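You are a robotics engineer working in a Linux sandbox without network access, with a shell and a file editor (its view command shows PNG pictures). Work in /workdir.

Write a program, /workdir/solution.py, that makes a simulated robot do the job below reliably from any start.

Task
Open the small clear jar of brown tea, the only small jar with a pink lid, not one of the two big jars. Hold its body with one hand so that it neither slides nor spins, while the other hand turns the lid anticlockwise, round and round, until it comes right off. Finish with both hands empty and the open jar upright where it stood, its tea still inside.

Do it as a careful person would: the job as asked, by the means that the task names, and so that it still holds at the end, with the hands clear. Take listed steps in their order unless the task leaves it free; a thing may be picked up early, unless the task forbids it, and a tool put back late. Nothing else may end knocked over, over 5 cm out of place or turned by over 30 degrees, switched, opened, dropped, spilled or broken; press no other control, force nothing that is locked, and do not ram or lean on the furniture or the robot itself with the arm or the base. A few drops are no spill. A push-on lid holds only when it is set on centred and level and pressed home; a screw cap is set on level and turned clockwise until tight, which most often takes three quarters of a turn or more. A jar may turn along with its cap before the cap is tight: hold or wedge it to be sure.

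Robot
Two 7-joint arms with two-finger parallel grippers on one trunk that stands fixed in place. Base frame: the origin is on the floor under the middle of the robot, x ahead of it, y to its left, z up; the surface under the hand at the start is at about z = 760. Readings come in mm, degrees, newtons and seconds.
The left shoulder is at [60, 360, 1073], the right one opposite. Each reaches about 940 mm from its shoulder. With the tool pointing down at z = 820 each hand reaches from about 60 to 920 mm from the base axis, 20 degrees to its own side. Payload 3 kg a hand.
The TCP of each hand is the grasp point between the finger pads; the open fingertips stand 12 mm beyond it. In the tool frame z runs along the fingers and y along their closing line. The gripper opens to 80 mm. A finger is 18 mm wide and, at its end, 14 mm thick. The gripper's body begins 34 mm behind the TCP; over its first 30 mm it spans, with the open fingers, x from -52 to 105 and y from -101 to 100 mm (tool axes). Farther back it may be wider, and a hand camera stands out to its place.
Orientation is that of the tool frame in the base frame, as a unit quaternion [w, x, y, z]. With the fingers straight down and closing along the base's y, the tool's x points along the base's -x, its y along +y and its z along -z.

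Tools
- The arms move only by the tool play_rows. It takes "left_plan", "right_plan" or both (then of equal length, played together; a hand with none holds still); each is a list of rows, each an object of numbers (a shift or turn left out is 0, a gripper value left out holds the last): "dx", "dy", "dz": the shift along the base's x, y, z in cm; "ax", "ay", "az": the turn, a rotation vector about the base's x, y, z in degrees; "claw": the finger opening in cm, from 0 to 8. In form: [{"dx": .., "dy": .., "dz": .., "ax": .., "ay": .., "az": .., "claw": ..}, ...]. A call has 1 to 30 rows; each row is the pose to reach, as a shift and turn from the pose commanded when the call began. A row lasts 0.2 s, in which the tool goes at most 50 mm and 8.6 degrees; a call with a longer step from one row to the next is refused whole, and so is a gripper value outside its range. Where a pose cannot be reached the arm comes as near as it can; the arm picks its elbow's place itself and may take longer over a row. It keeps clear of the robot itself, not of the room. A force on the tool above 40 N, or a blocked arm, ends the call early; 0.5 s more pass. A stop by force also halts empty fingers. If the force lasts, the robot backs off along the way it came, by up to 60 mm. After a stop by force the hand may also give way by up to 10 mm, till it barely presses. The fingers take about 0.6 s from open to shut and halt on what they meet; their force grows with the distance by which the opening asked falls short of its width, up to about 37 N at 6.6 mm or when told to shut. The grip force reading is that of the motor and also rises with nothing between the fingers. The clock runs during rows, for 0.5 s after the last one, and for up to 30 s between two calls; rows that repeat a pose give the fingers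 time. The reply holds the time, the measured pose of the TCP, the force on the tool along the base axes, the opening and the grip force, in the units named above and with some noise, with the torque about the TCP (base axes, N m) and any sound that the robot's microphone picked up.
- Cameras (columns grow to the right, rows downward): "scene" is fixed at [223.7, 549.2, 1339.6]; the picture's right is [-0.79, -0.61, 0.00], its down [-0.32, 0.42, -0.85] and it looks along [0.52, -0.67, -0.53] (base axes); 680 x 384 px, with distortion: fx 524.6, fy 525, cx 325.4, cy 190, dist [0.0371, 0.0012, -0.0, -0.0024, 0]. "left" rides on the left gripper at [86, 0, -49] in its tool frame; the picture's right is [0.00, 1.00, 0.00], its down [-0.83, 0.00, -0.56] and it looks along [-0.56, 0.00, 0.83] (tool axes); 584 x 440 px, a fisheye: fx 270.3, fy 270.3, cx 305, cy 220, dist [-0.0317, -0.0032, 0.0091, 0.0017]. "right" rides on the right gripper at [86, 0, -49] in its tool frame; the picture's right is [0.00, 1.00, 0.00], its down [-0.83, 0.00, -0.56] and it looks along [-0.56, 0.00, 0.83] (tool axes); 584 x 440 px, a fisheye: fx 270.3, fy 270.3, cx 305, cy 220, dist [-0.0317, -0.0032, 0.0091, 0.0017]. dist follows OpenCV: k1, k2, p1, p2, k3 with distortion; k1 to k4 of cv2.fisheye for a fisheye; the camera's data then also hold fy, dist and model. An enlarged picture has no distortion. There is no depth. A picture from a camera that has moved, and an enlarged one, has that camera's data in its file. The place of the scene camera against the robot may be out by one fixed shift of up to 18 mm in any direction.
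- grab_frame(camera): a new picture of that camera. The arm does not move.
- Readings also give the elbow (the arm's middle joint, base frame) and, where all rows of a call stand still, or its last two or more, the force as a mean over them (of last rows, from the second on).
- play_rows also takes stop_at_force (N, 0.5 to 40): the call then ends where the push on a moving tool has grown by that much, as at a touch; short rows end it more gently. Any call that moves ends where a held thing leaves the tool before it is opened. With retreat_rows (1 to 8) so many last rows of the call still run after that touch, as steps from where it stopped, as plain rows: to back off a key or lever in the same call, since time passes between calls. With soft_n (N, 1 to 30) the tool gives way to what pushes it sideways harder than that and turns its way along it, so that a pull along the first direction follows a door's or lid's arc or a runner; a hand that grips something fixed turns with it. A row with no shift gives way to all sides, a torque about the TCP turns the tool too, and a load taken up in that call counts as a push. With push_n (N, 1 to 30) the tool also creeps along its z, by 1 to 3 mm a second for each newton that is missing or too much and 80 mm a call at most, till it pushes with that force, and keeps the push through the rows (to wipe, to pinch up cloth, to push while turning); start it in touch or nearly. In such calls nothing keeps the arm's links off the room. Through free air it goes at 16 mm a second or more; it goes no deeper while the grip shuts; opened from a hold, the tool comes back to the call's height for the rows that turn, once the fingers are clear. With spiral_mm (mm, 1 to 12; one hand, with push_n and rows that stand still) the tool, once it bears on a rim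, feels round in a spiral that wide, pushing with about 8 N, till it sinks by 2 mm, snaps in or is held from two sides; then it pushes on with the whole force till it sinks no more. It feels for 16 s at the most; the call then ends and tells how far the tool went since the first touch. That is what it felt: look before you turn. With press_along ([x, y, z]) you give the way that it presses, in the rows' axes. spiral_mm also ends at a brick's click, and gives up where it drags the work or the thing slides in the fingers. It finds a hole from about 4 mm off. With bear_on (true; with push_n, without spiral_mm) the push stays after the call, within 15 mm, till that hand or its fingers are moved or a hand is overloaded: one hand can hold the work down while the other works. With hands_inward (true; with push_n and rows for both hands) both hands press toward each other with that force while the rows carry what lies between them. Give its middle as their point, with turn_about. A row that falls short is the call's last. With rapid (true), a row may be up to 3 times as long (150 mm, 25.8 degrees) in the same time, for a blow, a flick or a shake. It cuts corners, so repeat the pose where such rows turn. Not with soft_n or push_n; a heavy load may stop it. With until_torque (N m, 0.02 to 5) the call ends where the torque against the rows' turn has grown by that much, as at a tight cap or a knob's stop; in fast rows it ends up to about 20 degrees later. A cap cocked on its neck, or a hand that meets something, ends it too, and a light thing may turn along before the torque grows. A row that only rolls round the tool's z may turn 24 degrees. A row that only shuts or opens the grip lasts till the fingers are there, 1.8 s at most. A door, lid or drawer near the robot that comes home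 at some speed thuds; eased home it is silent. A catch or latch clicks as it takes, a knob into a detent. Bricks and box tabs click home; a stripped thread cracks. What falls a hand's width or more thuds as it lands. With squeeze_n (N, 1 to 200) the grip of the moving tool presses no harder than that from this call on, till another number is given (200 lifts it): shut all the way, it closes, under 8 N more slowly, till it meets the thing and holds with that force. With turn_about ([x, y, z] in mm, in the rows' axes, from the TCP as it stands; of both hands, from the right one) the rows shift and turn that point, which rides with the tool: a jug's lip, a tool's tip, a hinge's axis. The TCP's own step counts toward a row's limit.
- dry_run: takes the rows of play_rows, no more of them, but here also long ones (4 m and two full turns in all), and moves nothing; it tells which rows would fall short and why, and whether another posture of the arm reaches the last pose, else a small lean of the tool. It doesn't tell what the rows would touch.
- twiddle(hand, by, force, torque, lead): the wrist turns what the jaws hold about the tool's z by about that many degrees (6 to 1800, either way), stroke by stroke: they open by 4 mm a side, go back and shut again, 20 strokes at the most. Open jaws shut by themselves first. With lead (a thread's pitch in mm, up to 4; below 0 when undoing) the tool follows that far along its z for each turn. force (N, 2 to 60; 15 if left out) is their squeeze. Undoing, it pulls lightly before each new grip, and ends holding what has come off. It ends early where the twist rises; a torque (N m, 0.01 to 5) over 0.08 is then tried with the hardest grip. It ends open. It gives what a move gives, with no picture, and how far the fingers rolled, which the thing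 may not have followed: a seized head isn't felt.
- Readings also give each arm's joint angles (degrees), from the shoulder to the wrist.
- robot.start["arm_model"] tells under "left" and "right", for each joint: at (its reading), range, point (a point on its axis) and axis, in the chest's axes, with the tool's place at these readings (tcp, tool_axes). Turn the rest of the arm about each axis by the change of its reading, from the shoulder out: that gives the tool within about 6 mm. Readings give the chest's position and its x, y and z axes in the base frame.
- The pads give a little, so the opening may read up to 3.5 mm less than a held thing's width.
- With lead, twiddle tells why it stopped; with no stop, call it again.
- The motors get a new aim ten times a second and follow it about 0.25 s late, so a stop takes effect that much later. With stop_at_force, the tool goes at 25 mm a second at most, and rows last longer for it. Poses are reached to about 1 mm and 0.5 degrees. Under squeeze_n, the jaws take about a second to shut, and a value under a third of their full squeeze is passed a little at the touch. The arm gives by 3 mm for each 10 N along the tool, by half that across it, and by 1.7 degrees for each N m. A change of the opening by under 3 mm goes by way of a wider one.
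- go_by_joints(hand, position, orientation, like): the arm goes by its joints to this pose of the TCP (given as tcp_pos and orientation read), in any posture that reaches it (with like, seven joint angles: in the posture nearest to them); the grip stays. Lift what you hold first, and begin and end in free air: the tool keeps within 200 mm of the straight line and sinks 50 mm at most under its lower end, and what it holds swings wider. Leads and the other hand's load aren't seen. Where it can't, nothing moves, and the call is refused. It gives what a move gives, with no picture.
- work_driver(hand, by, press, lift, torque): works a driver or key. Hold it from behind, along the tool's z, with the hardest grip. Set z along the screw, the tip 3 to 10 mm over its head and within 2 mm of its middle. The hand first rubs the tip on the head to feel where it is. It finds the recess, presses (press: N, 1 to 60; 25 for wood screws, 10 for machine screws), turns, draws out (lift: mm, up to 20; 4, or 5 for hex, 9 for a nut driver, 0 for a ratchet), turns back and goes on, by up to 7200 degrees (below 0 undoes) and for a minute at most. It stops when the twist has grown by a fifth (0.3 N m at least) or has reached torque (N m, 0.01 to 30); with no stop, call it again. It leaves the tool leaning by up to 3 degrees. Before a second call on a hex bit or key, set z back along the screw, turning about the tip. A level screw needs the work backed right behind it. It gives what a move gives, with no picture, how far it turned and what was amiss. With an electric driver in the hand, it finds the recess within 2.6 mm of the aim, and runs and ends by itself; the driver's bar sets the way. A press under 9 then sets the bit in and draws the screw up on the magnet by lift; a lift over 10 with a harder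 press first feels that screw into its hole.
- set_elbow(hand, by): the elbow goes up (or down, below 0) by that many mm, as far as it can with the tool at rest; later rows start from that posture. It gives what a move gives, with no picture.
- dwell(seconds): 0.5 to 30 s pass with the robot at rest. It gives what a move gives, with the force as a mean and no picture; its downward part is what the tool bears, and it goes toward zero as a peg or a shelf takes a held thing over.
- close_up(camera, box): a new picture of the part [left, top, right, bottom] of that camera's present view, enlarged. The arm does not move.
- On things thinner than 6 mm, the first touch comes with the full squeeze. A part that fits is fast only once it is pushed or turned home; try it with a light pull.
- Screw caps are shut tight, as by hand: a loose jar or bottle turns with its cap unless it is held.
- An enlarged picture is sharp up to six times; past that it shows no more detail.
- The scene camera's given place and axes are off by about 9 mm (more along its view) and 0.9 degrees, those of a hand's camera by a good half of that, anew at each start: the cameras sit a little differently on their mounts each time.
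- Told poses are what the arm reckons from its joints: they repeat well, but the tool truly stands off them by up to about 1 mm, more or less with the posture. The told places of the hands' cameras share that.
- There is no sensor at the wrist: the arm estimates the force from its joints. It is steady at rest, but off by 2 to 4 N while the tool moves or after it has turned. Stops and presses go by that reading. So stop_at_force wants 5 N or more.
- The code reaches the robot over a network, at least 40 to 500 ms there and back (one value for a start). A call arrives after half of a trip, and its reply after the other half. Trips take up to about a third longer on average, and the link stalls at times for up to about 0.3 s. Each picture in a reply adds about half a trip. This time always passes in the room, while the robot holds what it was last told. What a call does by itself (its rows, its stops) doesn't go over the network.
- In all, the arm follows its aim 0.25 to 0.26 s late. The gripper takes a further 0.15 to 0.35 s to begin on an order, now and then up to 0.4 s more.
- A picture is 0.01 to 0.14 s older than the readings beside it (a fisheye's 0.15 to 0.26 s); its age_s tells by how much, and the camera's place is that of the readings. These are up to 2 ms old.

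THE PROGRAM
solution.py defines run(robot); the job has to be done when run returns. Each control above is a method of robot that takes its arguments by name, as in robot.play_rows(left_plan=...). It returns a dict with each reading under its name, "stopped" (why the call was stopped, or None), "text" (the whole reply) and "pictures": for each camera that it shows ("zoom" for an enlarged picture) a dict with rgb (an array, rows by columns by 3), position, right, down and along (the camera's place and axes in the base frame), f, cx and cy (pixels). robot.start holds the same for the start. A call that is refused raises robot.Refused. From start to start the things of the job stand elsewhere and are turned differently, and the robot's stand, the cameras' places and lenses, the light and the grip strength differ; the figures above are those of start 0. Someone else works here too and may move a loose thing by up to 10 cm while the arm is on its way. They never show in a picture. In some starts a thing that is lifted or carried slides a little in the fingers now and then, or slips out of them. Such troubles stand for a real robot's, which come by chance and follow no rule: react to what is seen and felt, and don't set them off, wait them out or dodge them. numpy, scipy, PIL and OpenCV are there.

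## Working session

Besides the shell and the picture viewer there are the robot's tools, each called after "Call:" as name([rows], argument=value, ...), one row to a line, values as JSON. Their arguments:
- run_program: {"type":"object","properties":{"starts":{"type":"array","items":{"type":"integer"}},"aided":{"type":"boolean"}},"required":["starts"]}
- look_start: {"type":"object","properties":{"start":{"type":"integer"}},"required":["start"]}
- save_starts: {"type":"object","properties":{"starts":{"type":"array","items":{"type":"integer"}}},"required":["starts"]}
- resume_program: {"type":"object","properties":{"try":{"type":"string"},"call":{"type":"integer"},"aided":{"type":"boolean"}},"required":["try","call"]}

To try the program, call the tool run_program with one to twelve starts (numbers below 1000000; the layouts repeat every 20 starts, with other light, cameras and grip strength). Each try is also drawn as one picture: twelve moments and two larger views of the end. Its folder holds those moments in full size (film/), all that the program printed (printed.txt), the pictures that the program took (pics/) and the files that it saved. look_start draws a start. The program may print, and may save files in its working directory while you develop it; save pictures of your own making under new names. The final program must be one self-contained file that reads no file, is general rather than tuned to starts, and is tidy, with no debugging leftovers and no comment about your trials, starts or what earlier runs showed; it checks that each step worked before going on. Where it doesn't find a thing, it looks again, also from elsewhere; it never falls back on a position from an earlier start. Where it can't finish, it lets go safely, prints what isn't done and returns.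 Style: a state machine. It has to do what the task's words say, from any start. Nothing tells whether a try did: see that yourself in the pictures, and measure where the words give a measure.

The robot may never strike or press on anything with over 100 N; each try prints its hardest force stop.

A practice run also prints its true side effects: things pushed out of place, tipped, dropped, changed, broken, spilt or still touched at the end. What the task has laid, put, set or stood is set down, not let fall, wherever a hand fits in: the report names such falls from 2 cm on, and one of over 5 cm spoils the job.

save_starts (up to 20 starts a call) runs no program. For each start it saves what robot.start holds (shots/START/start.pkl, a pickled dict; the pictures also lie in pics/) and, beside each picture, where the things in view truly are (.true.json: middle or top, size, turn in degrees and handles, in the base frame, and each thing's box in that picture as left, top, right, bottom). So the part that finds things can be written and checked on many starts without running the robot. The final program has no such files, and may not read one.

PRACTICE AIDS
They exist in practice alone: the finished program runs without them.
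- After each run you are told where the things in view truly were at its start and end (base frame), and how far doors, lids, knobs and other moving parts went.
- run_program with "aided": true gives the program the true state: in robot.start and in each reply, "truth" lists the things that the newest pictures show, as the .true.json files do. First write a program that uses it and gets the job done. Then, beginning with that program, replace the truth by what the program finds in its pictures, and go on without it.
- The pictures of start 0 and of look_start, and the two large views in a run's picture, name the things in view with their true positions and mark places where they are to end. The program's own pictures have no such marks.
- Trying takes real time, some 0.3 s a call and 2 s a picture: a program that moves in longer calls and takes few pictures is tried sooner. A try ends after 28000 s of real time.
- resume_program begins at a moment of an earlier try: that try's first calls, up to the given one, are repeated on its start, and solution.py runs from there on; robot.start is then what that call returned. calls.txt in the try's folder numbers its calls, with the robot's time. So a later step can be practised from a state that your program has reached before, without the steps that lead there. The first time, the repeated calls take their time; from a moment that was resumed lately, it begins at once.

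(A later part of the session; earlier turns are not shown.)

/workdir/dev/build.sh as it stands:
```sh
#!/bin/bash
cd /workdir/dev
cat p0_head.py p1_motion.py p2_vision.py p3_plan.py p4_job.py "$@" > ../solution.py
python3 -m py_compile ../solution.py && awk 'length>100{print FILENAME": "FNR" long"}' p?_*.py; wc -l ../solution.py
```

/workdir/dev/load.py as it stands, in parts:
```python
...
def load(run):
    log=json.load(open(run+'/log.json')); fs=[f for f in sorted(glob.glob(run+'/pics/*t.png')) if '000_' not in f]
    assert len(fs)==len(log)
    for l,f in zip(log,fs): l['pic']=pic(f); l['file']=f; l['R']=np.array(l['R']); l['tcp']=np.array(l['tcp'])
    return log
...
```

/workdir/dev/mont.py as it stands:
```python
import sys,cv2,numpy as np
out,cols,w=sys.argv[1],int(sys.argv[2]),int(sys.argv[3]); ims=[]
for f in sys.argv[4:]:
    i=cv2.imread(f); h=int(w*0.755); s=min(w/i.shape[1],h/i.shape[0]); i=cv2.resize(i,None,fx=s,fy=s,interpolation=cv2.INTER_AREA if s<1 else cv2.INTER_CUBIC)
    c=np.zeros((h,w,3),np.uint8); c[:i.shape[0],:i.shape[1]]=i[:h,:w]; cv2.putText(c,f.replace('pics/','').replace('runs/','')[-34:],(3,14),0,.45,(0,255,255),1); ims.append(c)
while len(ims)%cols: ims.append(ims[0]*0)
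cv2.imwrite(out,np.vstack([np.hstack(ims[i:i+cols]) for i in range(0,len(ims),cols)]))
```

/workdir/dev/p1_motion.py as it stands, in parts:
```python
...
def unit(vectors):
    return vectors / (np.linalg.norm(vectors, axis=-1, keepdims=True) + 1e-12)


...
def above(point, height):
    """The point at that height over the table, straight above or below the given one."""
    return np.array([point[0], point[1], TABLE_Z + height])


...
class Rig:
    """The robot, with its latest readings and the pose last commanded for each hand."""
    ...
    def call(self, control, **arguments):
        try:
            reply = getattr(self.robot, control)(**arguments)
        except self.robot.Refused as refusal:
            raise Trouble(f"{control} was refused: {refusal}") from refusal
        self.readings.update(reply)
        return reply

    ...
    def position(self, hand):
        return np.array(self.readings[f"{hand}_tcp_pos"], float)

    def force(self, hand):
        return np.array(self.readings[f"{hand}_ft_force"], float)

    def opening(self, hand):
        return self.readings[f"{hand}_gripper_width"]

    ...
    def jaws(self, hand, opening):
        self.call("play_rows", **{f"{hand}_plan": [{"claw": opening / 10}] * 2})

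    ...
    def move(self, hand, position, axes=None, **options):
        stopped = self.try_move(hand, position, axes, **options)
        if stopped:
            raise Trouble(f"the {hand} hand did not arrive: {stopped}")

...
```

```bash
cd /workdir/runs; cat > ../dev/tr.sh <<'EOF'
#!/bin/bash
# tr.sh run from-pattern [to-pattern]
sed -n "/$2/,${3:+/}${3:-\$}${3:+/}p" /workdir/runs/$1/trace.txt | sed -E 's/, /,/g' | cut -c1-${W:-200}
EOF
chmod +x ../dev/tr.sh; ../dev/tr.sh 008_start1 '== approach' '== reach'; ../dev/tr.sh 008_start1 '== find_lid'; echo; W=600 ../dev/tr.sh 008_start8 '== lay' '== release'
```

```text
== approach
25 50.3 play_rows {'right_plan': (2,{})} 
       l [427.9,-153.6,910.1] [1.0,0.9,2.4] [0.25,-0.14,0.29] 80.0 0.1 [42.7,25.8,12.6,108.6,-7.4,46.2,4.6]
       r [399.9,-479.6,1100.3] [-1.2,-0.6,0.2] [0.12,-0.08,-0.22] 80.0 0.1 [-13.5,-35.1,-5.1,147.6,-3.3,67.5,-16.8]
26 52.8 play_rows {'left_plan': (9,{'dz': 14.0})} 
       l [427.9,-153.9,1050.1] [0.9,0.3,1.5] [0.15,-0.16,0.21] 80.0 0.0 [41.3,15.9,14.5,101.3,-4.3,63.2,2.6]
       r [399.9,-479.6,1100.3] [-0.5,-0.3,0.4] [0.2,-0.02,-0.35] 80.0 0.1 [-13.5,-35.1,-5.1,147.6,-3.3,67.5,-16.8]
27 56.0 go_by_joints {'hand': 'left'} 
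       l [359.9,-150.3,1049.9] [1.7,0.0,1.6] [0.15,-0.09,0.47] 80.0 0.0 [76.1,14.5,2.8,126.5,-100.4,85.1,-38.5]
       r [399.9,-479.5,1100.3] [-0.6,-0.5,0.1] [0.28,-0.06,-0.24] 80.0 0.0 [-13.5,-35.1,-5.1,147.6,-3.3,67.5,-16.8]
28 61.0 play_rows {'left_plan': (5,{'dz': -10.5}),'stop_at_force': 12.0} 
       l [360.1,-150.1,945.1] [-0.8,-2.0,1.0] [-0.04,0.0,0.21] 80.0 0.0 [77.9,28.0,1.2,123.4,-100.8,87.0,-28.2]
       r [399.9,-479.6,1100.3] [-0.6,0.5,0.4] [-0.09,-0.1,-0.11] 80.0 0.1 [-13.5,-35.1,-5.1,147.6,-3.3,67.5,-16.8]
29 None grab_frame {'camera': 'left'} 
30 66.9 play_rows {'left_plan': (5,{'dx': -0.01,'dy': 0.0,'dz': -11.2}),'stop_at_force': 12.0} 
       l [360.5,-150.3,833.4] [0.0,1.1,0.4] [0.01,-0.04,0.0] 80.0 0.0 [78.0,44.3,1.4,115.6,-101.2,89.0,-19.9]
       r [399.9,-479.6,1100.3] [-0.8,0.3,0.9] [-0.02,-0.04,-0.24] 80.0 0.1 [-13.5,-35.1,-5.1,147.6,-3.3,67.5,-16.8]
31 None grab_frame {'camera': 'left'} 
32 69.1 play_rows {'left_plan': (2,{'dx': 2.25,'dy': 0.02}),'stop_at_force': 12.0} 
       l [382.3,-149.2,832.8] [0.2,-0.4,-2.2] [-0.02,-0.12,0.01] 80.0 0.1 [76.6,44.7,0.2,114.8,-103.1,87.4,-20.0]
       r [399.9,-479.6,1100.3] [-0.6,0.1,0.8] [-0.05,-0.07,-0.06] 80.0 0.0 [-13.5,-35.1,-5.1,147.6,-3.3,67.5,-16.8]
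33 None grab_frame {'camera': 'left'} 
34 71.9 play_rows {'left_plan': (3,{'dx': 3.5}),'stop_at_force': 12.0} 
       l [417.4,-150.0,832.7] [-1.5,0.5,0.4] [0.04,0.12,-0.18] 80.0 0.1 [74.4,45.7,-1.6,112.7,-105.8,84.7,-20.4]
       r [399.9,-479.6,1100.3] [-1.1,0.4,0.4] [0.05,0.0,-0.27] 80.0 0.0 [-13.5,-35.1,-5.1,147.6,-3.3,67.5,-16.8]
35 None grab_frame {'camera': 'left'} 
   jar [ 425.  -150.   868.1] [(array([ 425. ,-150. , 868.1]),array([ 11.4,  2.3,-10.2, -0.1, -0.8, -0.3])),(array([ 426.1,-150.1, 867.1]),array([-1.5, 6.9, 2.4, 0.1,-0. ,-0. ]))]
== hold
36 74.3 play_rows {'left_plan': (2,{'claw': 0.0})} 
       l [417.4,-150.0,832.8] [-1.4,0.8,0.1] [0.02,0.09,-0.2] 73.6 39.6 [74.4,45.7,-1.6,112.7,-105.8,84.7,-20.4]
       r [399.9,-479.6,1100.3] [-1.1,0.7,0.3] [0.13,0.03,-0.24] 80.0 0.1 [-13.5,-35.1,-5.1,147.6,-3.3,67.5,-16.8]
== reach
== find_lid
76 166.9 play_rows {'right_plan': (2,{'claw': 8.0})} 
       l [417.7,-149.9,833.1] [-0.1,-0.4,0.9] [0.09,0.1,0.04] 73.6 39.7 [74.4,45.6,-1.6,112.8,-105.8,84.6,-20.5]
       r [571.3,0.0,772.7] [0.5,-0.9,0.2] [-0.09,0.0,0.03] 80.0 0.1 [29.0,40.0,6.1,108.4,-7.2,32.1,-140.4]
77 169.8 play_rows {'right_plan': (11,{'dz': 5.75})} 
       l [417.7,-149.9,833.1] [0.2,0.3,1.2] [0.1,0.11,0.01] 73.6 39.2 [74.4,45.6,-1.6,112.8,-105.8,84.7,-20.5]
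       r [570.9,-0.2,830.6] [0.4,-0.6,0.3] [-0.12,0.17,-0.06] 80.0 0.1 [27.8,33.0,7.6,110.2,-6.7,37.4,-140.7]
78 172.9 play_rows {'right_plan': (12,{'dz': 21.98})} 
       l [417.6,-150.0,833.1] [-0.3,0.2,1.3] [0.1,0.09,0.0] 73.4 40.2 [74.4,45.6,-1.6,112.8,-105.8,84.7,-20.5]
       r [570.7,-0.4,1050.1] [0.0,-0.4,-0.7] [0.03,-0.02,-0.25] 80.0 0.0 [24.4,14.5,11.7,102.9,-3.2,63.1,-143.0]
79 None grab_frame {'camera': 'left'} 
80 None grab_frame {'camera': 'right'} 
== release
81 175.0 play_rows {'left_plan': (2,{'claw': 8.0})} 
       l [417.6,-150.0,833.1] [0.1,0.3,0.6] [0.09,0.05,-0.03] 80.0 0.1 [74.4,45.6,-1.6,112.8,-105.8,84.6,-20.5]
       r [570.7,-0.2,1050.0] [0.0,-0.4,-0.7] [-0.06,-0.08,-0.23] 80.0 0.1 [24.5,14.5,11.7,102.9,-3.2,63.1,-143.0]
82 177.9 play_rows {'left_plan': (11,{'dx': -5.75})} 
       l [360.0,-150.2,833.4] [1.9,0.0,0.2] [0.1,0.02,-0.17] 80.0 0.1 [78.0,44.3,1.5,115.7,-101.2,89.0,-19.9]
       r [570.7,-0.2,1050.0] [0.4,-0.5,-0.4] [-0.01,-0.05,-0.11] 80.0 0.1 [24.5,14.5,11.7,102.9,-3.2,63.1,-143.0]
83 181.0 play_rows {'left_plan': (12,{'dz': 21.7})} 
       l [359.9,-149.7,1049.9] [-0.3,0.0,-0.6] [0.09,-0.07,-0.11] 80.0 0.2 [76.4,14.4,2.4,126.6,-100.2,84.9,-38.5]
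       r [570.7,-0.3,1050.0] [0.5,0.2,-0.2] [-0.2,0.03,-0.04] 80.0 0.1 [24.5,14.5,11.7,102.9,-3.2,63.1,-143.0]

== lay
71 162.7 play_rows {'right_plan': (17,{'dy': -31.53})} 
       l [661.3,13.8,833.2] [1.1,0.5,0.3] [0.27,0.1,-0.21] 73.4 32.5 [45.5,46.2,-6.0,111.1,-136.1,72.3,-12.4]
       r [694.2,-301.4,910.1] [-1.3,0.0,0.3] [0.04,-0.17,-0.15] 72.8 32.6 [8.4,26.1,-3.4,107.2,2.0,46.9,-175.9]
72 164.0 play_rows {'right_plan': (3,{'dx': -3.0})} 
       l [661.2,13.9,833.2] [0.7,0.2,0.2] [0.3,0.16,-0.05] 73.4 32.8 [45.5,46.2,-6.0,111.1,-136.1,72.3,-12.3]
       r [664.0,-300.7,910.3] [0.1,-0.1,-0.9] [-0.1,0.07,-0.17] 72.8 32.2 [8.6,21.7,-3.1,114.3,1.6,44.2,-175.4]
73 169.8 play_rows {'right_plan': (14,{'dz': -12.05}),'stop_at_force': 7.0} 
       l [661.3,13.9,833.2] [0.7,1.0,0.2] [0.24,0.18,-0.25] 73.4 33.0 [45.5,46.2,-6.0,111.1,-136.1,72.3,-12.4]
       r [663.9,-301.0,789.7] [0.7,-1.4,1.4] [0.2,0.0,0.17] 72.8 31.6 [8.1,35.4,-2.5,113.5,2.7,31.3,-176.1]
74 173.6 play_rows {'right_plan': (17,{'dz': -2.3}),'stop_at_force': 7.0} STOP stopped in row 15 (right hand): the force on the tool changed by as much as was asked; the commanded pose now lies on the row's line,as far along as the tool got
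       l [661.2,14.0,833.2] [1.1,0.5,0.9] [0.33,0.27,-0.26] 73.4 33.0 [45.5,46.2,-6.0,111.1,-136.1,72.3,-12.3]
       r [664.2,-300.6,772.5] [-2.1,0.3,1.0] [0.01,-0.25,0.13] 72.8 32.6 [7.7,37.7,-2.0,112.8,2.5,29.7,-176.0]
   TEXT time_s: 173.6 | right joints allow a turn about the tool's z of: [330.0,-70.0] | stopped in row 15 (right hand): the force on the tool changed by as much as was asked; the commanded pose now lies on the row's line,as far along as the tool got
== find_lid
75 175.1 play_rows {'right_plan': (2,{'claw': 8.0})} 
       l [661.2,14.0,833.2] [0.9,0.3,1.0] [0.33,0.31,-0.23] 73.4 33.2 [45.5,46.2,-6.0,111.1,-136.1,72.3,-12.3]
       r [664.2,-300.6,772.5] [-1.8,0.3,0.6] [-0.07,-0.22,0.09] 80.1 0.0 [7.7,37.7,-2.1,112.8,2.5,29.7,-176.0]
76 178.0 play_rows {'right_plan': (11,{'dz': 5.75})} 
       l [661.2,14.0,833.2] [0.8,0.7,-0.1] [0.3,0.17,-0.2] 73.4 32.4 [45.5,46.2,-6.0,111.1,-136.1,72.3,-12.4]
       r [664.2,-301.1,830.1] [-1.7,1.5,-2.2] [-0.27,-0.08,0.03] 80.1 0.0 [7.3,30.4,-1.7,114.5,1.5,35.2,-175.3]
77 181.4 play_rows {'right_plan': (13,{'dz': 22.0})} 
       l [661.2,14.0,833.2] [0.9,0.1,0.3] [0.23,0.14,-0.2] 73.4 32.4 [45.5,46.2,-6.0,111.1,-136.1,72.3,-12.3]
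       r [663.8,-300.9,1049.9] [-1.0,1.2,-1.6] [-0.2,0.04,-0.08] 80.1 0.1 [5.8,11.2,-0.2,107.2,0.1,61.7,-174.3]
78 None grab_frame {'camera': 'left'} 
79 None grab_frame {'camera': 'right'} 
== release
```

View /workdir/runs/008_start1/film.png

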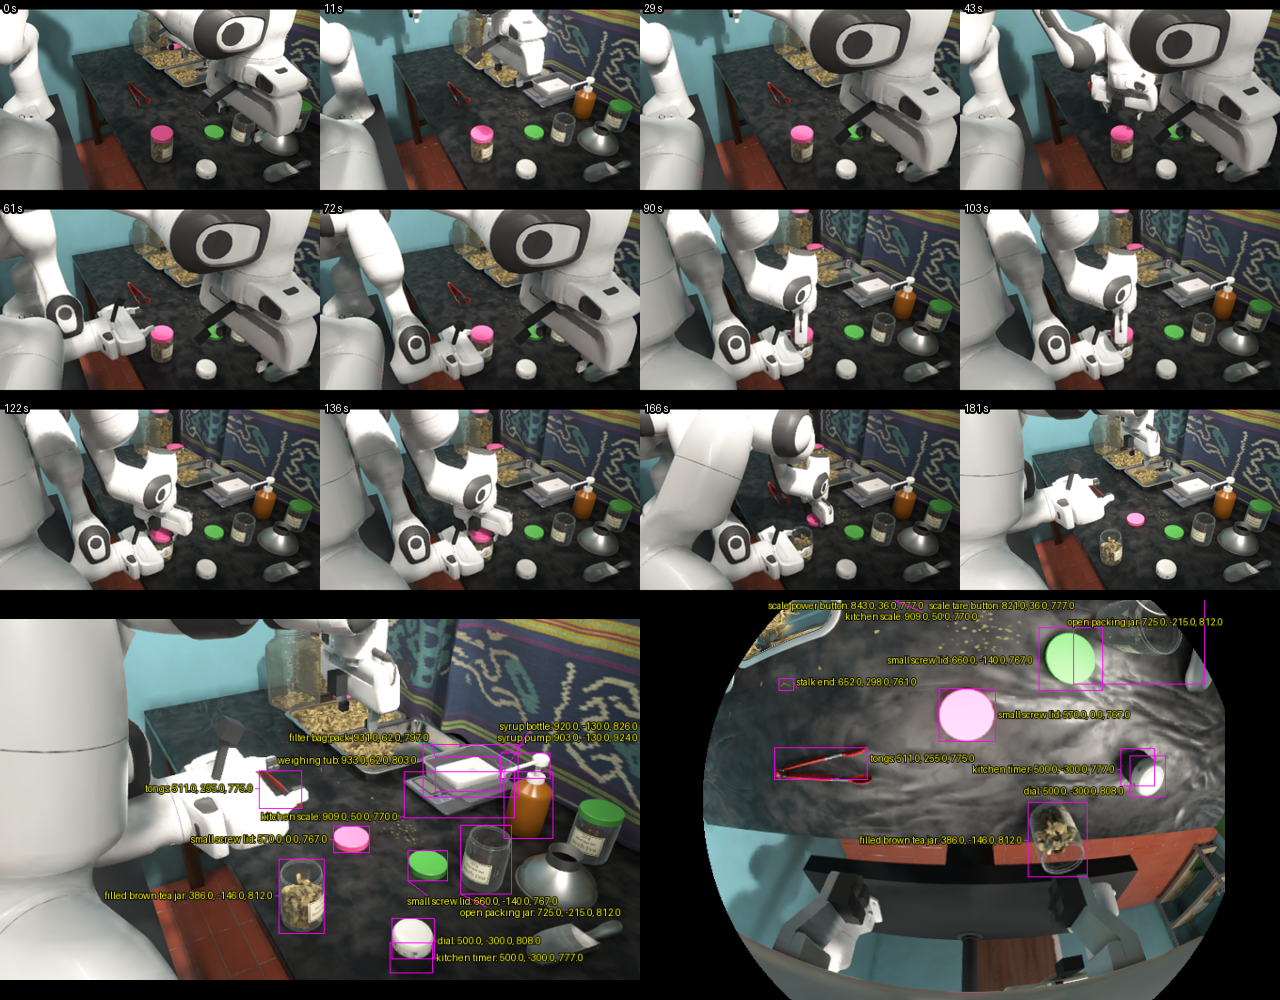

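```bash
cd /workdir/dev; cat > e5.py <<'EOF'

def run(robot):
    np.set_printoptions(precision=1,suppress=True,linewidth=200)
    rig=Rig(robot); h='left'
    def tr(tag):
        o=rig.call('grab_frame',camera=h)
        print(tag,rig.position(h),rig.force(h),rig.opening(h),[(t['centre'],t['yaw'],t['tilt']) for t in o['truth'] if 'filled brown' in t['name']])
    tr('held')
    rig.jaws(h,80); tr('open')
    p,a=rig.aim[h]
    for d in (6,12,18,30,42,57.5):
        rig.move(h,p-d*unit(a[:,2]*[1,1,0]),step=6); tr('back %s'%d)
    for z in (90,110,150,290):
        rig.move(h,above(rig.aim[h][0],z),step=20); tr('up %s'%z)
EOF
./build.sh e5.py
```

```text
p4_job.py: 157 long
949 ../solution.py
```

Call:
resume_program(try="runs/008_start1", call=78, aided=true)

```text
start 1: the program ran to its end; ended at 192 s after 23 calls; force stops 0; side effects: none; picture: runs/009_start1/film.png
truly, at the start (base frame, mm): filled brown tea jar middle [425.0, -150.0, 812.0], turned 19.0 degrees; small screw lid middle [425.0, -150.0, 860.0], turned 19.0 degrees; dial middle [500.0, -300.0, 808.0], turned to 0.0 degrees (shut 0.0, open 355.0); kitchen timer middle [500.0, -300.0, 777.0], turned -90.0 degrees; small screw lid middle [660.0, -140.0, 767.0], turned -90.0 degrees; open packing jar middle [725.0, -215.0, 812.0], turned -75.0 degrees; syrup pump middle [903.0, -130.0, 924.0], slid to -0.0 (shut 0.0, open 13.0); tongs middle [511.0, 255.0, 775.0], turned -90.0 degrees; tea scoop middle [745.0, -400.0, 777.0], turned -8.0 degrees
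truly, at the end (base frame, mm): filled brown tea jar middle [421.0, -147.0, 812.0], turned 23.0 degrees; small screw lid middle [570.0, 0.0, 767.0], turned -75.0 degrees; dial middle [500.0, -300.0, 808.0], turned to 0.0 degrees (shut 0.0, open 355.0); small screw lid middle [660.0, -140.0, 767.0], turned -90.0 degrees; kitchen timer middle [500.0, -300.0, 777.0], turned -90.0 degrees; open packing jar middle [725.0, -215.0, 812.0], turned -75.0 degrees; scale tare button middle [821.0, 36.0, 777.0], slid to -0.0 (shut 0.0, open 2.0); syrup pump middle [903.0, -130.0, 924.0], slid to -0.0 (shut 0.0, open 13.0); tongs middle [511.0, 255.0, 775.0], turned -90.0 degrees; scale power button middle [843.0, 36.0, 777.0], slid to -0.0 (shut 0.0, open 2.0); stalk end middle [652.0, 298.0, 761.0], turned 60.0 degrees; syrup bottle middle [920.0, -130.0, 826.0], turned -90.0 degrees; filter bag pack middle [931.0, 62.0, 797.0]; kitchen scale middle [909.0, 50.0, 770.0], turned -90.0 degrees; weighing tub middle [933.0, 62.0, 803.0], turned -92.0 degrees
truly, parts that move: dial turns from 0 (shut) to 355 (open) degrees: 0 at the start, 0 to 0 on the way, 0 at the end; syrup pump slides from 0 (shut) to 13 (open) mm: -0 at the start, -0 to -0 on the way, -0 at the end; scale tare button slides from 0 (shut) to 2 (open) mm: -0 at the start, -0 to -0 on the way, -0 at the end; scale power button slides from 0 (shut) to 2 (open) mm: -0 at the start, -0 to -0 on the way, -0 at the end
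held [ 417.3 -150.   832.8] [-0.3  0.2  1.3] 73.4 [([425.0, -150.0, 813.0], 18.0, 0)]
open [ 417.3 -150.   832.7] [0.  0.4 0.5] 80.0 [([425.0, -150.0, 812.0], 18.0, 0)]
back 6 [ 411.5 -149.5  832.9] [1.6 0.3 1.9] 80.0 [([425.0, -150.0, 812.0], 18.0, 0)]
back 12 [ 405.8 -150.2  832.8] [1.6 0.1 0.3] 80.0 [([421.0, -147.0, 812.0], 23.0, 0)]
back 18 [ 399.7 -150.1  832.9] [ 0.9  0.6 -0.1] 80.0 [([421.0, -147.0, 812.0], 23.0, 0)]
back 30 [ 387.4 -150.2  832.8] [ 1.1 -0.4  0.6] 80.0 [([421.0, -147.0, 812.0], 23.0, 0)]
back 42 [ 375.5 -149.3  833.3] [ 1.  -0.2 -0.4] 80.0 [([421.0, -147.0, 812.0], 23.0, 0)]
back 57.5 [ 359.5 -150.3  832.9] [1.5 0.6 1.1] 80.0 [([421.0, -147.0, 812.0], 23.0, 0)]
up 90 [ 360.4 -150.2  850.1] [-0.6 -0.4  0.2] 80.0 [([421.0, -147.0, 812.0], 23.0, 0)]
up 110 [ 360.3 -150.   870.5] [ 0.9  0.1 -0.7] 80.0 [([421.0, -147.0, 812.0], 23.0, 0)]
up 150 [ 359.9 -149.9  910.4] [-0.2 -1.  -1.1] 80.0 [([421.0, -147.0, 812.0], 23.0, 0)]
up 290 [ 360.1 -149.7 1050.1] [ 0.1 -0.5 -0.5] 80.0 [([421.0, -147.0, 812.0], 23.0, 0)]
```

```bash
cd /workdir/runs/009_start1; ls pics/*.png; python3 ../../dev/mont.py /tmp/a.jpg 2 800 $(ls pics/*left.png | grep -v 000_ | head -4)
```

```text
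pics/105_left.png
pics/108_left.png
pics/110_left.png
pics/112_left.png
pics/114_left.png
pics/116_left.png
pics/118_left.png
pics/121_left.png
pics/123_left.png
pics/125_left.png
pics/127_left.png
pics/129_left.png
```

View /tmp/a.jpg

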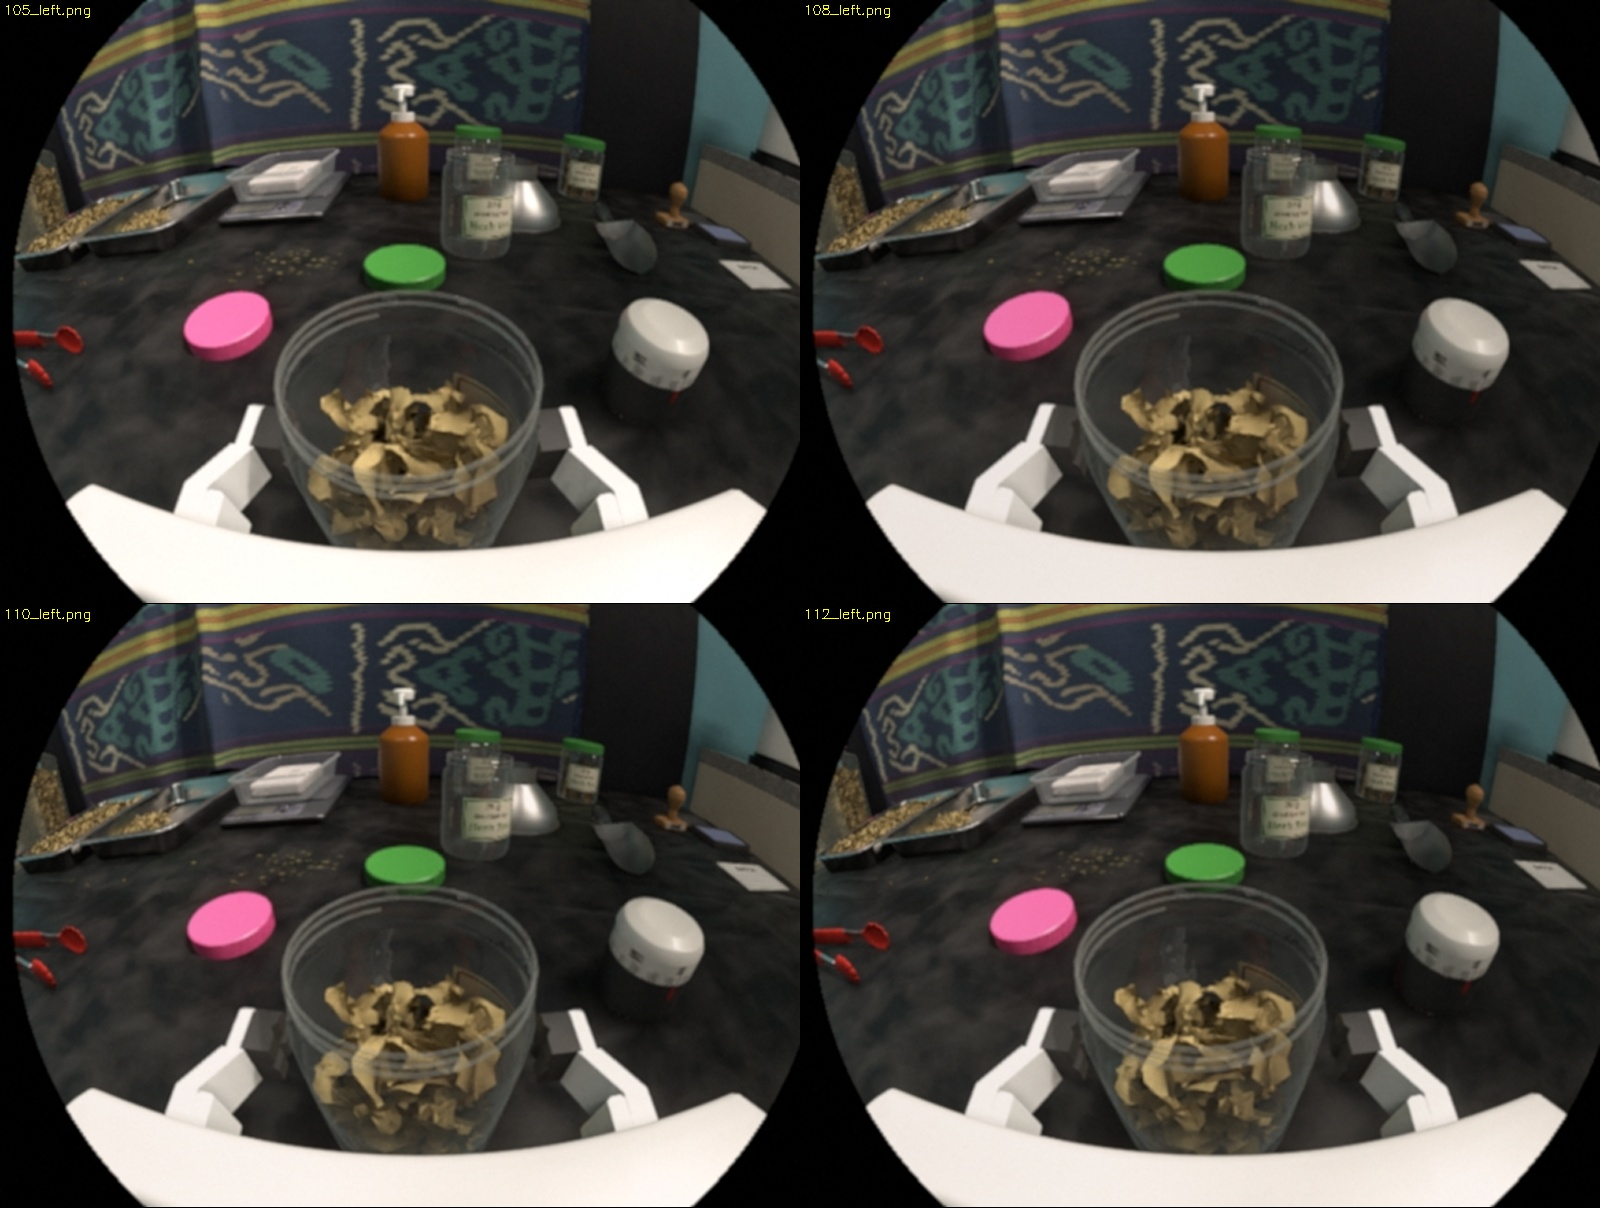

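```bash
cd /workdir/dev; cat > e5.py <<'EOF'

def run(robot):
    np.set_printoptions(precision=1,suppress=True,linewidth=200)
    rig=Rig(robot); h='left'
    def tr(tag):
        o=rig.call('grab_frame',camera=h)
        print(tag,rig.position(h),rig.force(h),rig.opening(h),[(t['centre'],t['yaw'],t['tilt']) for t in o['truth'] if 'filled brown' in t['name']])
    rig.jaws(h,80); tr('open')
    p,a=rig.aim[h]
    rig.call('dwell',seconds=6); tr('dwell')
    for d in (2,4,6,7,8,9,10,11,12,14,18,30):
        rig.move(h,p-d*unit(a[:,2]*[1,1,0]),step=1); tr('back %s'%d)
EOF
./build.sh e5.py
```

```text
p4_job.py: 157 long
947 ../solution.py
```

Call:
resume_program(try="runs/008_start1", call=78, aided=true)

```text
start 1: the program ran to its end; ended at 202 s after 28 calls; force stops 0; side effects: none; picture: runs/010_start1/film.png
truly, at the start (base frame, mm): filled brown tea jar middle [425.0, -150.0, 812.0], turned 19.0 degrees; small screw lid middle [425.0, -150.0, 860.0], turned 19.0 degrees; dial middle [500.0, -300.0, 808.0], turned to 0.0 degrees (shut 0.0, open 355.0); kitchen timer middle [500.0, -300.0, 777.0], turned -90.0 degrees; small screw lid middle [660.0, -140.0, 767.0], turned -90.0 degrees; open packing jar middle [725.0, -215.0, 812.0], turned -75.0 degrees; syrup pump middle [903.0, -130.0, 924.0], slid to -0.0 (shut 0.0, open 13.0); tongs middle [511.0, 255.0, 775.0], turned -90.0 degrees; tea scoop middle [745.0, -400.0, 777.0], turned -8.0 degrees
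truly, at the end (base frame, mm): filled brown tea jar middle [425.0, -150.0, 812.0], turned 18.0 degrees; dial middle [500.0, -300.0, 808.0], turned to 0.0 degrees (shut 0.0, open 355.0); kitchen timer middle [500.0, -300.0, 777.0], turned -90.0 degrees; small screw lid middle [570.0, 0.0, 767.0], turned -75.0 degrees; small screw lid middle [660.0, -140.0, 767.0], turned -90.0 degrees; open packing jar middle [725.0, -215.0, 812.0], turned -75.0 degrees; scale tare button middle [821.0, 36.0, 777.0], slid to -0.0 (shut 0.0, open 2.0); syrup pump middle [903.0, -130.0, 924.0], slid to -0.0 (shut 0.0, open 13.0); tongs middle [511.0, 255.0, 775.0], turned -90.0 degrees; scale power button middle [843.0, 36.0, 777.0], slid to -0.0 (shut 0.0, open 2.0); stalk end middle [652.0, 298.0, 761.0], turned 60.0 degrees; tea scoop middle [745.0, -400.0, 777.0], turned -8.0 degrees; syrup bottle middle [920.0, -130.0, 826.0], turned -90.0 degrees; filter bag pack middle [931.0, 62.0, 797.0]; kitchen scale middle [909.0, 50.0, 770.0], turned -90.0 degrees; weighing tub middle [933.0, 62.0, 803.0], turned -92.0 degrees
truly, parts that move: dial turns from 0 (shut) to 355 (open) degrees: 0 at the start, 0 to 0 on the way, 0 at the end; syrup pump slides from 0 (shut) to 13 (open) mm: -0 at the start, -0 to -0 on the way, -0 at the end; scale tare button slides from 0 (shut) to 2 (open) mm: -0 at the start, -0 to -0 on the way, -0 at the end; scale power button slides from 0 (shut) to 2 (open) mm: -0 at the start, -0 to -0 on the way, -0 at the end
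open [ 417.3 -150.   832.7] [0.  0.3 0.6] 80.0 [([425.0, -150.0, 812.0], 18.0, 0)]
dwell [ 417.3 -150.   832.8] [ 0.4 -0.1  0.6] 80.0 [([425.0, -150.0, 812.0], 18.0, 0)]
back 2 [ 415.8 -150.   833. ] [1.6 0.2 0.7] 80.0 [([425.0, -150.0, 812.0], 18.0, 0)]
back 4 [ 413.4 -149.9  832.7] [1.6 0.2 0.9] 80.0 [([425.0, -150.0, 812.0], 18.0, 0)]
back 6 [ 411.4 -150.2  832.8] [ 1.6 -0.2  0.9] 80.0 [([425.0, -150.0, 812.0], 18.0, 0)]
back 7 [ 410.7 -149.6  832.7] [ 1.5 -0.5  0.4] 80.0 [([425.0, -150.0, 812.0], 18.0, 0)]
back 8 [ 409.4 -150.2  832.7] [ 1.2 -0.7 -0.2] 80.0 [([425.0, -150.0, 812.0], 18.0, 0)]
back 9 [ 408.3 -149.8  832.7] [ 0.5 -0.2 -0.3] 80.0 [([425.0, -150.0, 812.0], 18.0, 0)]
back 10 [ 407.1 -150.2  832.8] [0.9 0.2 0. ] 80.0 [([425.0, -150.0, 812.0], 18.0, 0)]
back 11 [ 406.4 -149.6  832.8] [1.4 0.3 0. ] 80.0 [([425.0, -150.0, 812.0], 18.0, 0)]
back 12 [ 405.  -150.1  832.9] [ 1.2 -0.2  0.2] 80.0 [([425.0, -150.0, 812.0], 18.0, 0)]
back 14 [ 403.4 -150.3  832.8] [1.3 0.4 0.7] 80.0 [([425.0, -150.0, 812.0], 18.0, 0)]
back 18 [ 400.  -149.8  832.6] [ 1.7 -0.3  0. ] 80.0 [([425.0, -150.0, 812.0], 18.0, 0)]
back 30 [ 387.3 -150.   832.8] [1.  0.3 1.3] 80.0 [([425.0, -150.0, 812.0], 18.0, 0)]
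```

```bash
cd /workdir/dev; cat > e5.py <<'EOF'

def run(robot):
    np.set_printoptions(precision=1,suppress=True,linewidth=200)
    rig=Rig(robot); h='left'
    def tr():
        o=rig.call('grab_frame',camera=h)
        t=[t for t in o['truth'] if 'filled brown' in t['name']][0]
        return np.array(t['centre']+[t['yaw'],t['tilt']])
    rig.jaws(h,80); j=tr()
    p,a=rig.aim[h]; fw=unit(a[:,2]*[1,1,0])
    for step in (6,6,6,6,6,6,5,5,7,7,12,12,12,3,3,3,1.5,1.5):
        out=[]
        for back in (35,7.5):
            rig.move(h,above(j[:3]-back*fw,73),step=step); k=tr()
            out.append('.' if np.abs(k-j).max()<.5 else str(k-j)); j=k
        print(step,*out)
EOF
./build.sh e5.py
```

```text
p4_job.py: 157 long
951 ../solution.py
```

Call:
resume_program(try="runs/008_start1", call=78, aided=true)

```text
start 1: the program ran to its end; ended at 268 s after 74 calls; force stops 0; side effects: none; picture: runs/011_start1/film.png
truly, at the start (base frame, mm): filled brown tea jar middle [425.0, -150.0, 812.0], turned 19.0 degrees; small screw lid middle [425.0, -150.0, 860.0], turned 19.0 degrees; dial middle [500.0, -300.0, 808.0], turned to 0.0 degrees (shut 0.0, open 355.0); kitchen timer middle [500.0, -300.0, 777.0], turned -90.0 degrees; small screw lid middle [660.0, -140.0, 767.0], turned -90.0 degrees; open packing jar middle [725.0, -215.0, 812.0], turned -75.0 degrees; syrup pump middle [903.0, -130.0, 924.0], slid to -0.0 (shut 0.0, open 13.0); tongs middle [511.0, 255.0, 775.0], turned -90.0 degrees; tea scoop middle [745.0, -400.0, 777.0], turned -8.0 degrees
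truly, at the end (base frame, mm): filled brown tea jar middle [410.0, -146.0, 812.0], turned 31.0 degrees; dial middle [500.0, -300.0, 808.0], turned to 0.0 degrees (shut 0.0, open 355.0); kitchen timer middle [500.0, -300.0, 777.0], turned -90.0 degrees; small screw lid middle [570.0, 0.0, 767.0], turned -75.0 degrees; small screw lid middle [660.0, -140.0, 767.0], turned -90.0 degrees; open packing jar middle [725.0, -215.0, 812.0], turned -75.0 degrees; scale tare button middle [821.0, 36.0, 777.0], slid to -0.0 (shut 0.0, open 2.0); syrup pump middle [903.0, -130.0, 924.0], slid to -0.0 (shut 0.0, open 13.0); tongs middle [511.0, 255.0, 775.0], turned -90.0 degrees; scale power button middle [843.0, 36.0, 777.0], slid to -0.0 (shut 0.0, open 2.0); stalk end middle [652.0, 298.0, 761.0], turned 60.0 degrees; tea scoop middle [745.0, -400.0, 777.0], turned -8.0 degrees; syrup bottle middle [920.0, -130.0, 826.0], turned -90.0 degrees; filter bag pack middle [931.0, 62.0, 797.0]; kitchen scale middle [909.0, 50.0, 770.0], turned -90.0 degrees; weighing tub middle [933.0, 62.0, 803.0], turned -92.0 degrees
truly, parts that move: dial turns from 0 (shut) to 355 (open) degrees: 0 at the start, 0 to 0 on the way, 0 at the end; syrup pump slides from 0 (shut) to 13 (open) mm: -0 at the start, -0 to -0 on the way, -0 at the end; scale tare button slides from 0 (shut) to 2 (open) mm: -0 at the start, -0 to -0 on the way, -0 at the end; scale power button slides from 0 (shut) to 2 (open) mm: -0 at the start, -0 to -0 on the way, -0 at the end
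6 [-15.   4.   0.  13.   0.] .
6 . .
6 . .
6 . .
6 . .
6 . .
5 . .
5 . .
7 . .
7 . .
12 . .
12 . .
12 . .
3 . .
3 . .
3 . .
1.5 . .
1.5 . .
```

```bash
cd /workdir/dev; cat > e5.py <<'EOF'

def run(robot):
    np.set_printoptions(precision=1,suppress=True,linewidth=200)
    rig=Rig(robot); h='left'
    def tr(tag):
        o=rig.call('grab_frame',camera=h)
        print(tag,rig.position(h),rig.force(h),rig.opening(h),[(t['centre'],t['yaw'],t['tilt']) for t in o['truth'] if 'filled brown' in t['name']])
    rig.jaws(h,80)
    p,a=rig.aim[h]; fw=unit(a[:,2]*[1,1,0])
    rig.move(h,p-20*fw,step=1.5); tr('slow, no dwell')
    rig.call('close_up',camera=h,box=[120,240,480,440])
    rig.move(h,p-57*fw,step=6); tr('out')
EOF
./build.sh e5.py
```

```text
p4_job.py: 157 long
947 ../solution.py
```

Call:
resume_program(try="runs/008_start1", call=78, aided=true)

```text
start 1: the program ran to its end; ended at 182 s after 6 calls; force stops 0; side effects: none; picture: runs/012_start1/film.png
truly, at the start (base frame, mm): filled brown tea jar middle [425.0, -150.0, 812.0], turned 19.0 degrees; small screw lid middle [425.0, -150.0, 860.0], turned 19.0 degrees; dial middle [500.0, -300.0, 808.0], turned to 0.0 degrees (shut 0.0, open 355.0); kitchen timer middle [500.0, -300.0, 777.0], turned -90.0 degrees; small screw lid middle [660.0, -140.0, 767.0], turned -90.0 degrees; open packing jar middle [725.0, -215.0, 812.0], turned -75.0 degrees; syrup pump middle [903.0, -130.0, 924.0], slid to -0.0 (shut 0.0, open 13.0); tongs middle [511.0, 255.0, 775.0], turned -90.0 degrees; tea scoop middle [745.0, -400.0, 777.0], turned -8.0 degrees
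truly, at the end (base frame, mm): filled brown tea jar middle [416.0, -147.0, 812.0], turned 27.0 degrees; dial middle [500.0, -300.0, 808.0], turned to 0.0 degrees (shut 0.0, open 355.0); kitchen timer middle [500.0, -300.0, 777.0], turned -90.0 degrees; small screw lid middle [570.0, 0.0, 767.0], turned -75.0 degrees; small screw lid middle [660.0, -140.0, 767.0], turned -90.0 degrees; open packing jar middle [725.0, -215.0, 812.0], turned -75.0 degrees; scale tare button middle [821.0, 36.0, 777.0], slid to -0.0 (shut 0.0, open 2.0); syrup pump middle [903.0, -130.0, 924.0], slid to -0.0 (shut 0.0, open 13.0); tongs middle [511.0, 255.0, 775.0], turned -90.0 degrees; scale power button middle [843.0, 36.0, 777.0], slid to -0.0 (shut 0.0, open 2.0); stalk end middle [652.0, 298.0, 761.0], turned 60.0 degrees; syrup bottle middle [920.0, -130.0, 826.0], turned -90.0 degrees; filter bag pack middle [931.0, 62.0, 797.0]; kitchen scale middle [909.0, 50.0, 770.0], turned -90.0 degrees; weighing tub middle [933.0, 62.0, 803.0], turned -92.0 degrees
truly, parts that move: dial turns from 0 (shut) to 355 (open) degrees: 0 at the start, 0 to 0 on the way, 0 at the end; syrup pump slides from 0 (shut) to 13 (open) mm: -0 at the start, -0 to -0 on the way, -0 at the end; scale tare button slides from 0 (shut) to 2 (open) mm: -0 at the start, -0 to -0 on the way, -0 at the end; scale power button slides from 0 (shut) to 2 (open) mm: -0 at the start, -0 to -0 on the way, -0 at the end
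slow, no dwell [ 397.7 -150.3  833.1] [ 1.1  0.1 -0.1] 80.0 [([416.0, -147.0, 812.0], 27.0, 0)]
out [ 360.4 -150.2  833.5] [1.1 0.1 0.5] 80.0 [([416.0, -147.0, 812.0], 27.0, 0)]
```

```bash
cd /workdir/runs/012_start1; ls pics film; cp pics/*zoom*.png /tmp/z.png; python3 - <<'EOF'
import json,glob
for f in glob.glob('/workdir/shots/1/pics/*scene.true.json'):
    d=json.load(open(f))
    L=d if isinstance(d,list) else d.get('things',d)
    for t in L:
        if 'filled brown' in t['name'] or ('lid' in t['name'] and t['centre'][2]>800): print(t)
EOF
```

```text
film:
00_170s.png
01_170s.png
02_170s.png
03_179s.png
04_179s.png
05_179s.png
06_179s.png
07_179s.png
08_179s.png
09_182s.png
10_182s.png
11_182s.png

pics:
108_left.json
108_left.png
109_zoom.json
109_zoom.png
112_left.json
112_left.png
{'name': 'filled brown tea jar', 'centre': [425.0, -150.0, 812.0], 'size': [76.0, 76.0, 105.0], 'yaw': 19.0, 'tilt': 0, 'foot_top_z': [760.0, 865.0], 'box': [320, 272, 368, 326]}
{'name': 'small screw lid', 'centre': [425.0, -150.0, 860.0], 'size': [76.0, 76.0, 14.0], 'yaw': 19.0, 'tilt': 0, 'foot_top_z': [853.0, 867.0], 'box': [320, 246, 368, 285]}
```

View /tmp/z.png

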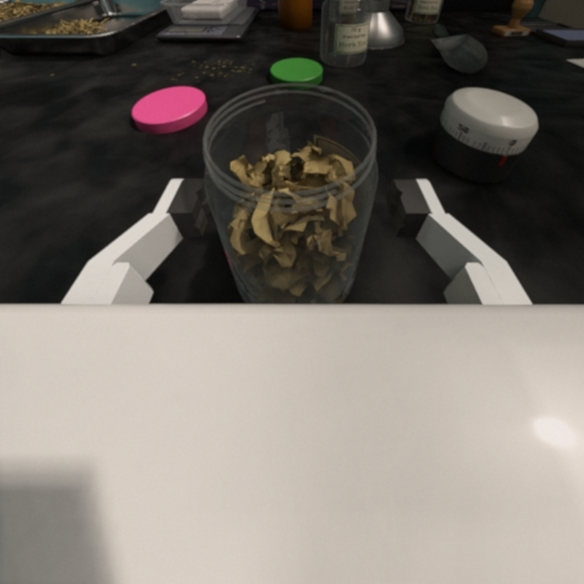

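```bash
cd /workdir/dev; cat > e5.py <<'EOF'

def run(robot):
    np.set_printoptions(precision=1,suppress=True,linewidth=200)
    rig=Rig(robot); h='left'
    def tr():
        o=rig.call('grab_frame',camera=h)
        t=[t for t in o['truth'] if 'filled brown' in t['name']][0]
        return np.array(t['centre']+[t['yaw'],t['tilt']])
    rig.jaws(h,80); j=np.array([425,-150,812,18,0.])
    p,a=rig.aim[h]; fw=unit(a[:,2]*[1,1,0])
    for d in (3,6,9,12,15,18,21,57): rig.move(h,p-d*fw,step=6)
    k=tr(); print('stepwise',k-j); j=k
    for dy in (0,0,.3,.6,1,-.3,-.6,-1,1.5,-1.5):
        out=[]
        for back in (7.5,40):
            rig.move(h,above(j[:3]-back*fw+[0,dy,0],73),step=6); k=tr()
            out.append('.' if np.abs(k-j).max()<.5 else str(k-j)); j=k
        print(dy,*out)
EOF
./build.sh e5.py
```

```text
p4_job.py: 157 long
953 ../solution.py
```

Call:
resume_program(try="runs/008_start1", call=78, aided=true)

```text
start 1: the program ran to its end; ended at 234 s after 50 calls; force stops 0; side effects: none; picture: runs/013_start1/film.png
truly, at the start (base frame, mm): filled brown tea jar middle [425.0, -150.0, 812.0], turned 19.0 degrees; small screw lid middle [425.0, -150.0, 860.0], turned 19.0 degrees; dial middle [500.0, -300.0, 808.0], turned to 0.0 degrees (shut 0.0, open 355.0); kitchen timer middle [500.0, -300.0, 777.0], turned -90.0 degrees; small screw lid middle [660.0, -140.0, 767.0], turned -90.0 degrees; open packing jar middle [725.0, -215.0, 812.0], turned -75.0 degrees; syrup pump middle [903.0, -130.0, 924.0], slid to -0.0 (shut 0.0, open 13.0); tongs middle [511.0, 255.0, 775.0], turned -90.0 degrees; tea scoop middle [745.0, -400.0, 777.0], turned -8.0 degrees
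truly, at the end (base frame, mm): filled brown tea jar middle [422.0, -148.0, 812.0], turned 21.0 degrees; dial middle [500.0, -300.0, 808.0], turned to 0.0 degrees (shut 0.0, open 355.0); kitchen timer middle [500.0, -300.0, 777.0], turned -90.0 degrees; small screw lid middle [570.0, 0.0, 767.0], turned -75.0 degrees; small screw lid middle [660.0, -140.0, 767.0], turned -90.0 degrees; open packing jar middle [725.0, -215.0, 812.0], turned -75.0 degrees; scale tare button middle [821.0, 36.0, 777.0], slid to -0.0 (shut 0.0, open 2.0); syrup pump middle [903.0, -130.0, 924.0], slid to -0.0 (shut 0.0, open 13.0); tongs middle [511.0, 255.0, 775.0], turned -90.0 degrees; scale power button middle [843.0, 36.0, 777.0], slid to -0.0 (shut 0.0, open 2.0); stalk end middle [652.0, 298.0, 761.0], turned 60.0 degrees; syrup bottle middle [920.0, -130.0, 826.0], turned -90.0 degrees; tea scoop middle [745.0, -400.0, 777.0], turned -8.0 degrees; filter bag pack middle [931.0, 62.0, 797.0]; kitchen scale middle [909.0, 50.0, 770.0], turned -90.0 degrees; weighing tub middle [933.0, 62.0, 803.0], turned -92.0 degrees
truly, parts that move: dial turns from 0 (shut) to 355 (open) degrees: 0 at the start, 0 to 0 on the way, 0 at the end; syrup pump slides from 0 (shut) to 13 (open) mm: -0 at the start, -0 to -0 on the way, -0 at the end; scale tare button slides from 0 (shut) to 2 (open) mm: -0 at the start, -0 to -0 on the way, -0 at the end; scale power button slides from 0 (shut) to 2 (open) mm: -0 at the start, -0 to -0 on the way, -0 at the end
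stepwise [-3.  2.  0.  3.  0.]
0 . .
0 . .
0.3 . .
0.6 . .
1 . .
-0.3 . .
-0.6 . .
-1 . .
1.5 . .
-1.5 . .
```

```bash
cd /workdir/runs; f() { ls $1/pics/*t.png | grep -v 000_ | sed -n 12p; }; python3 ../dev/mont.py /tmp/a.jpg 3 584 $(f 008_start1) 009_start1/pics/121_left.png $(f 008_start3) $(f 008_start5) $(f 008_start7) $(f 008_start9)
```

```text
(no output)
```

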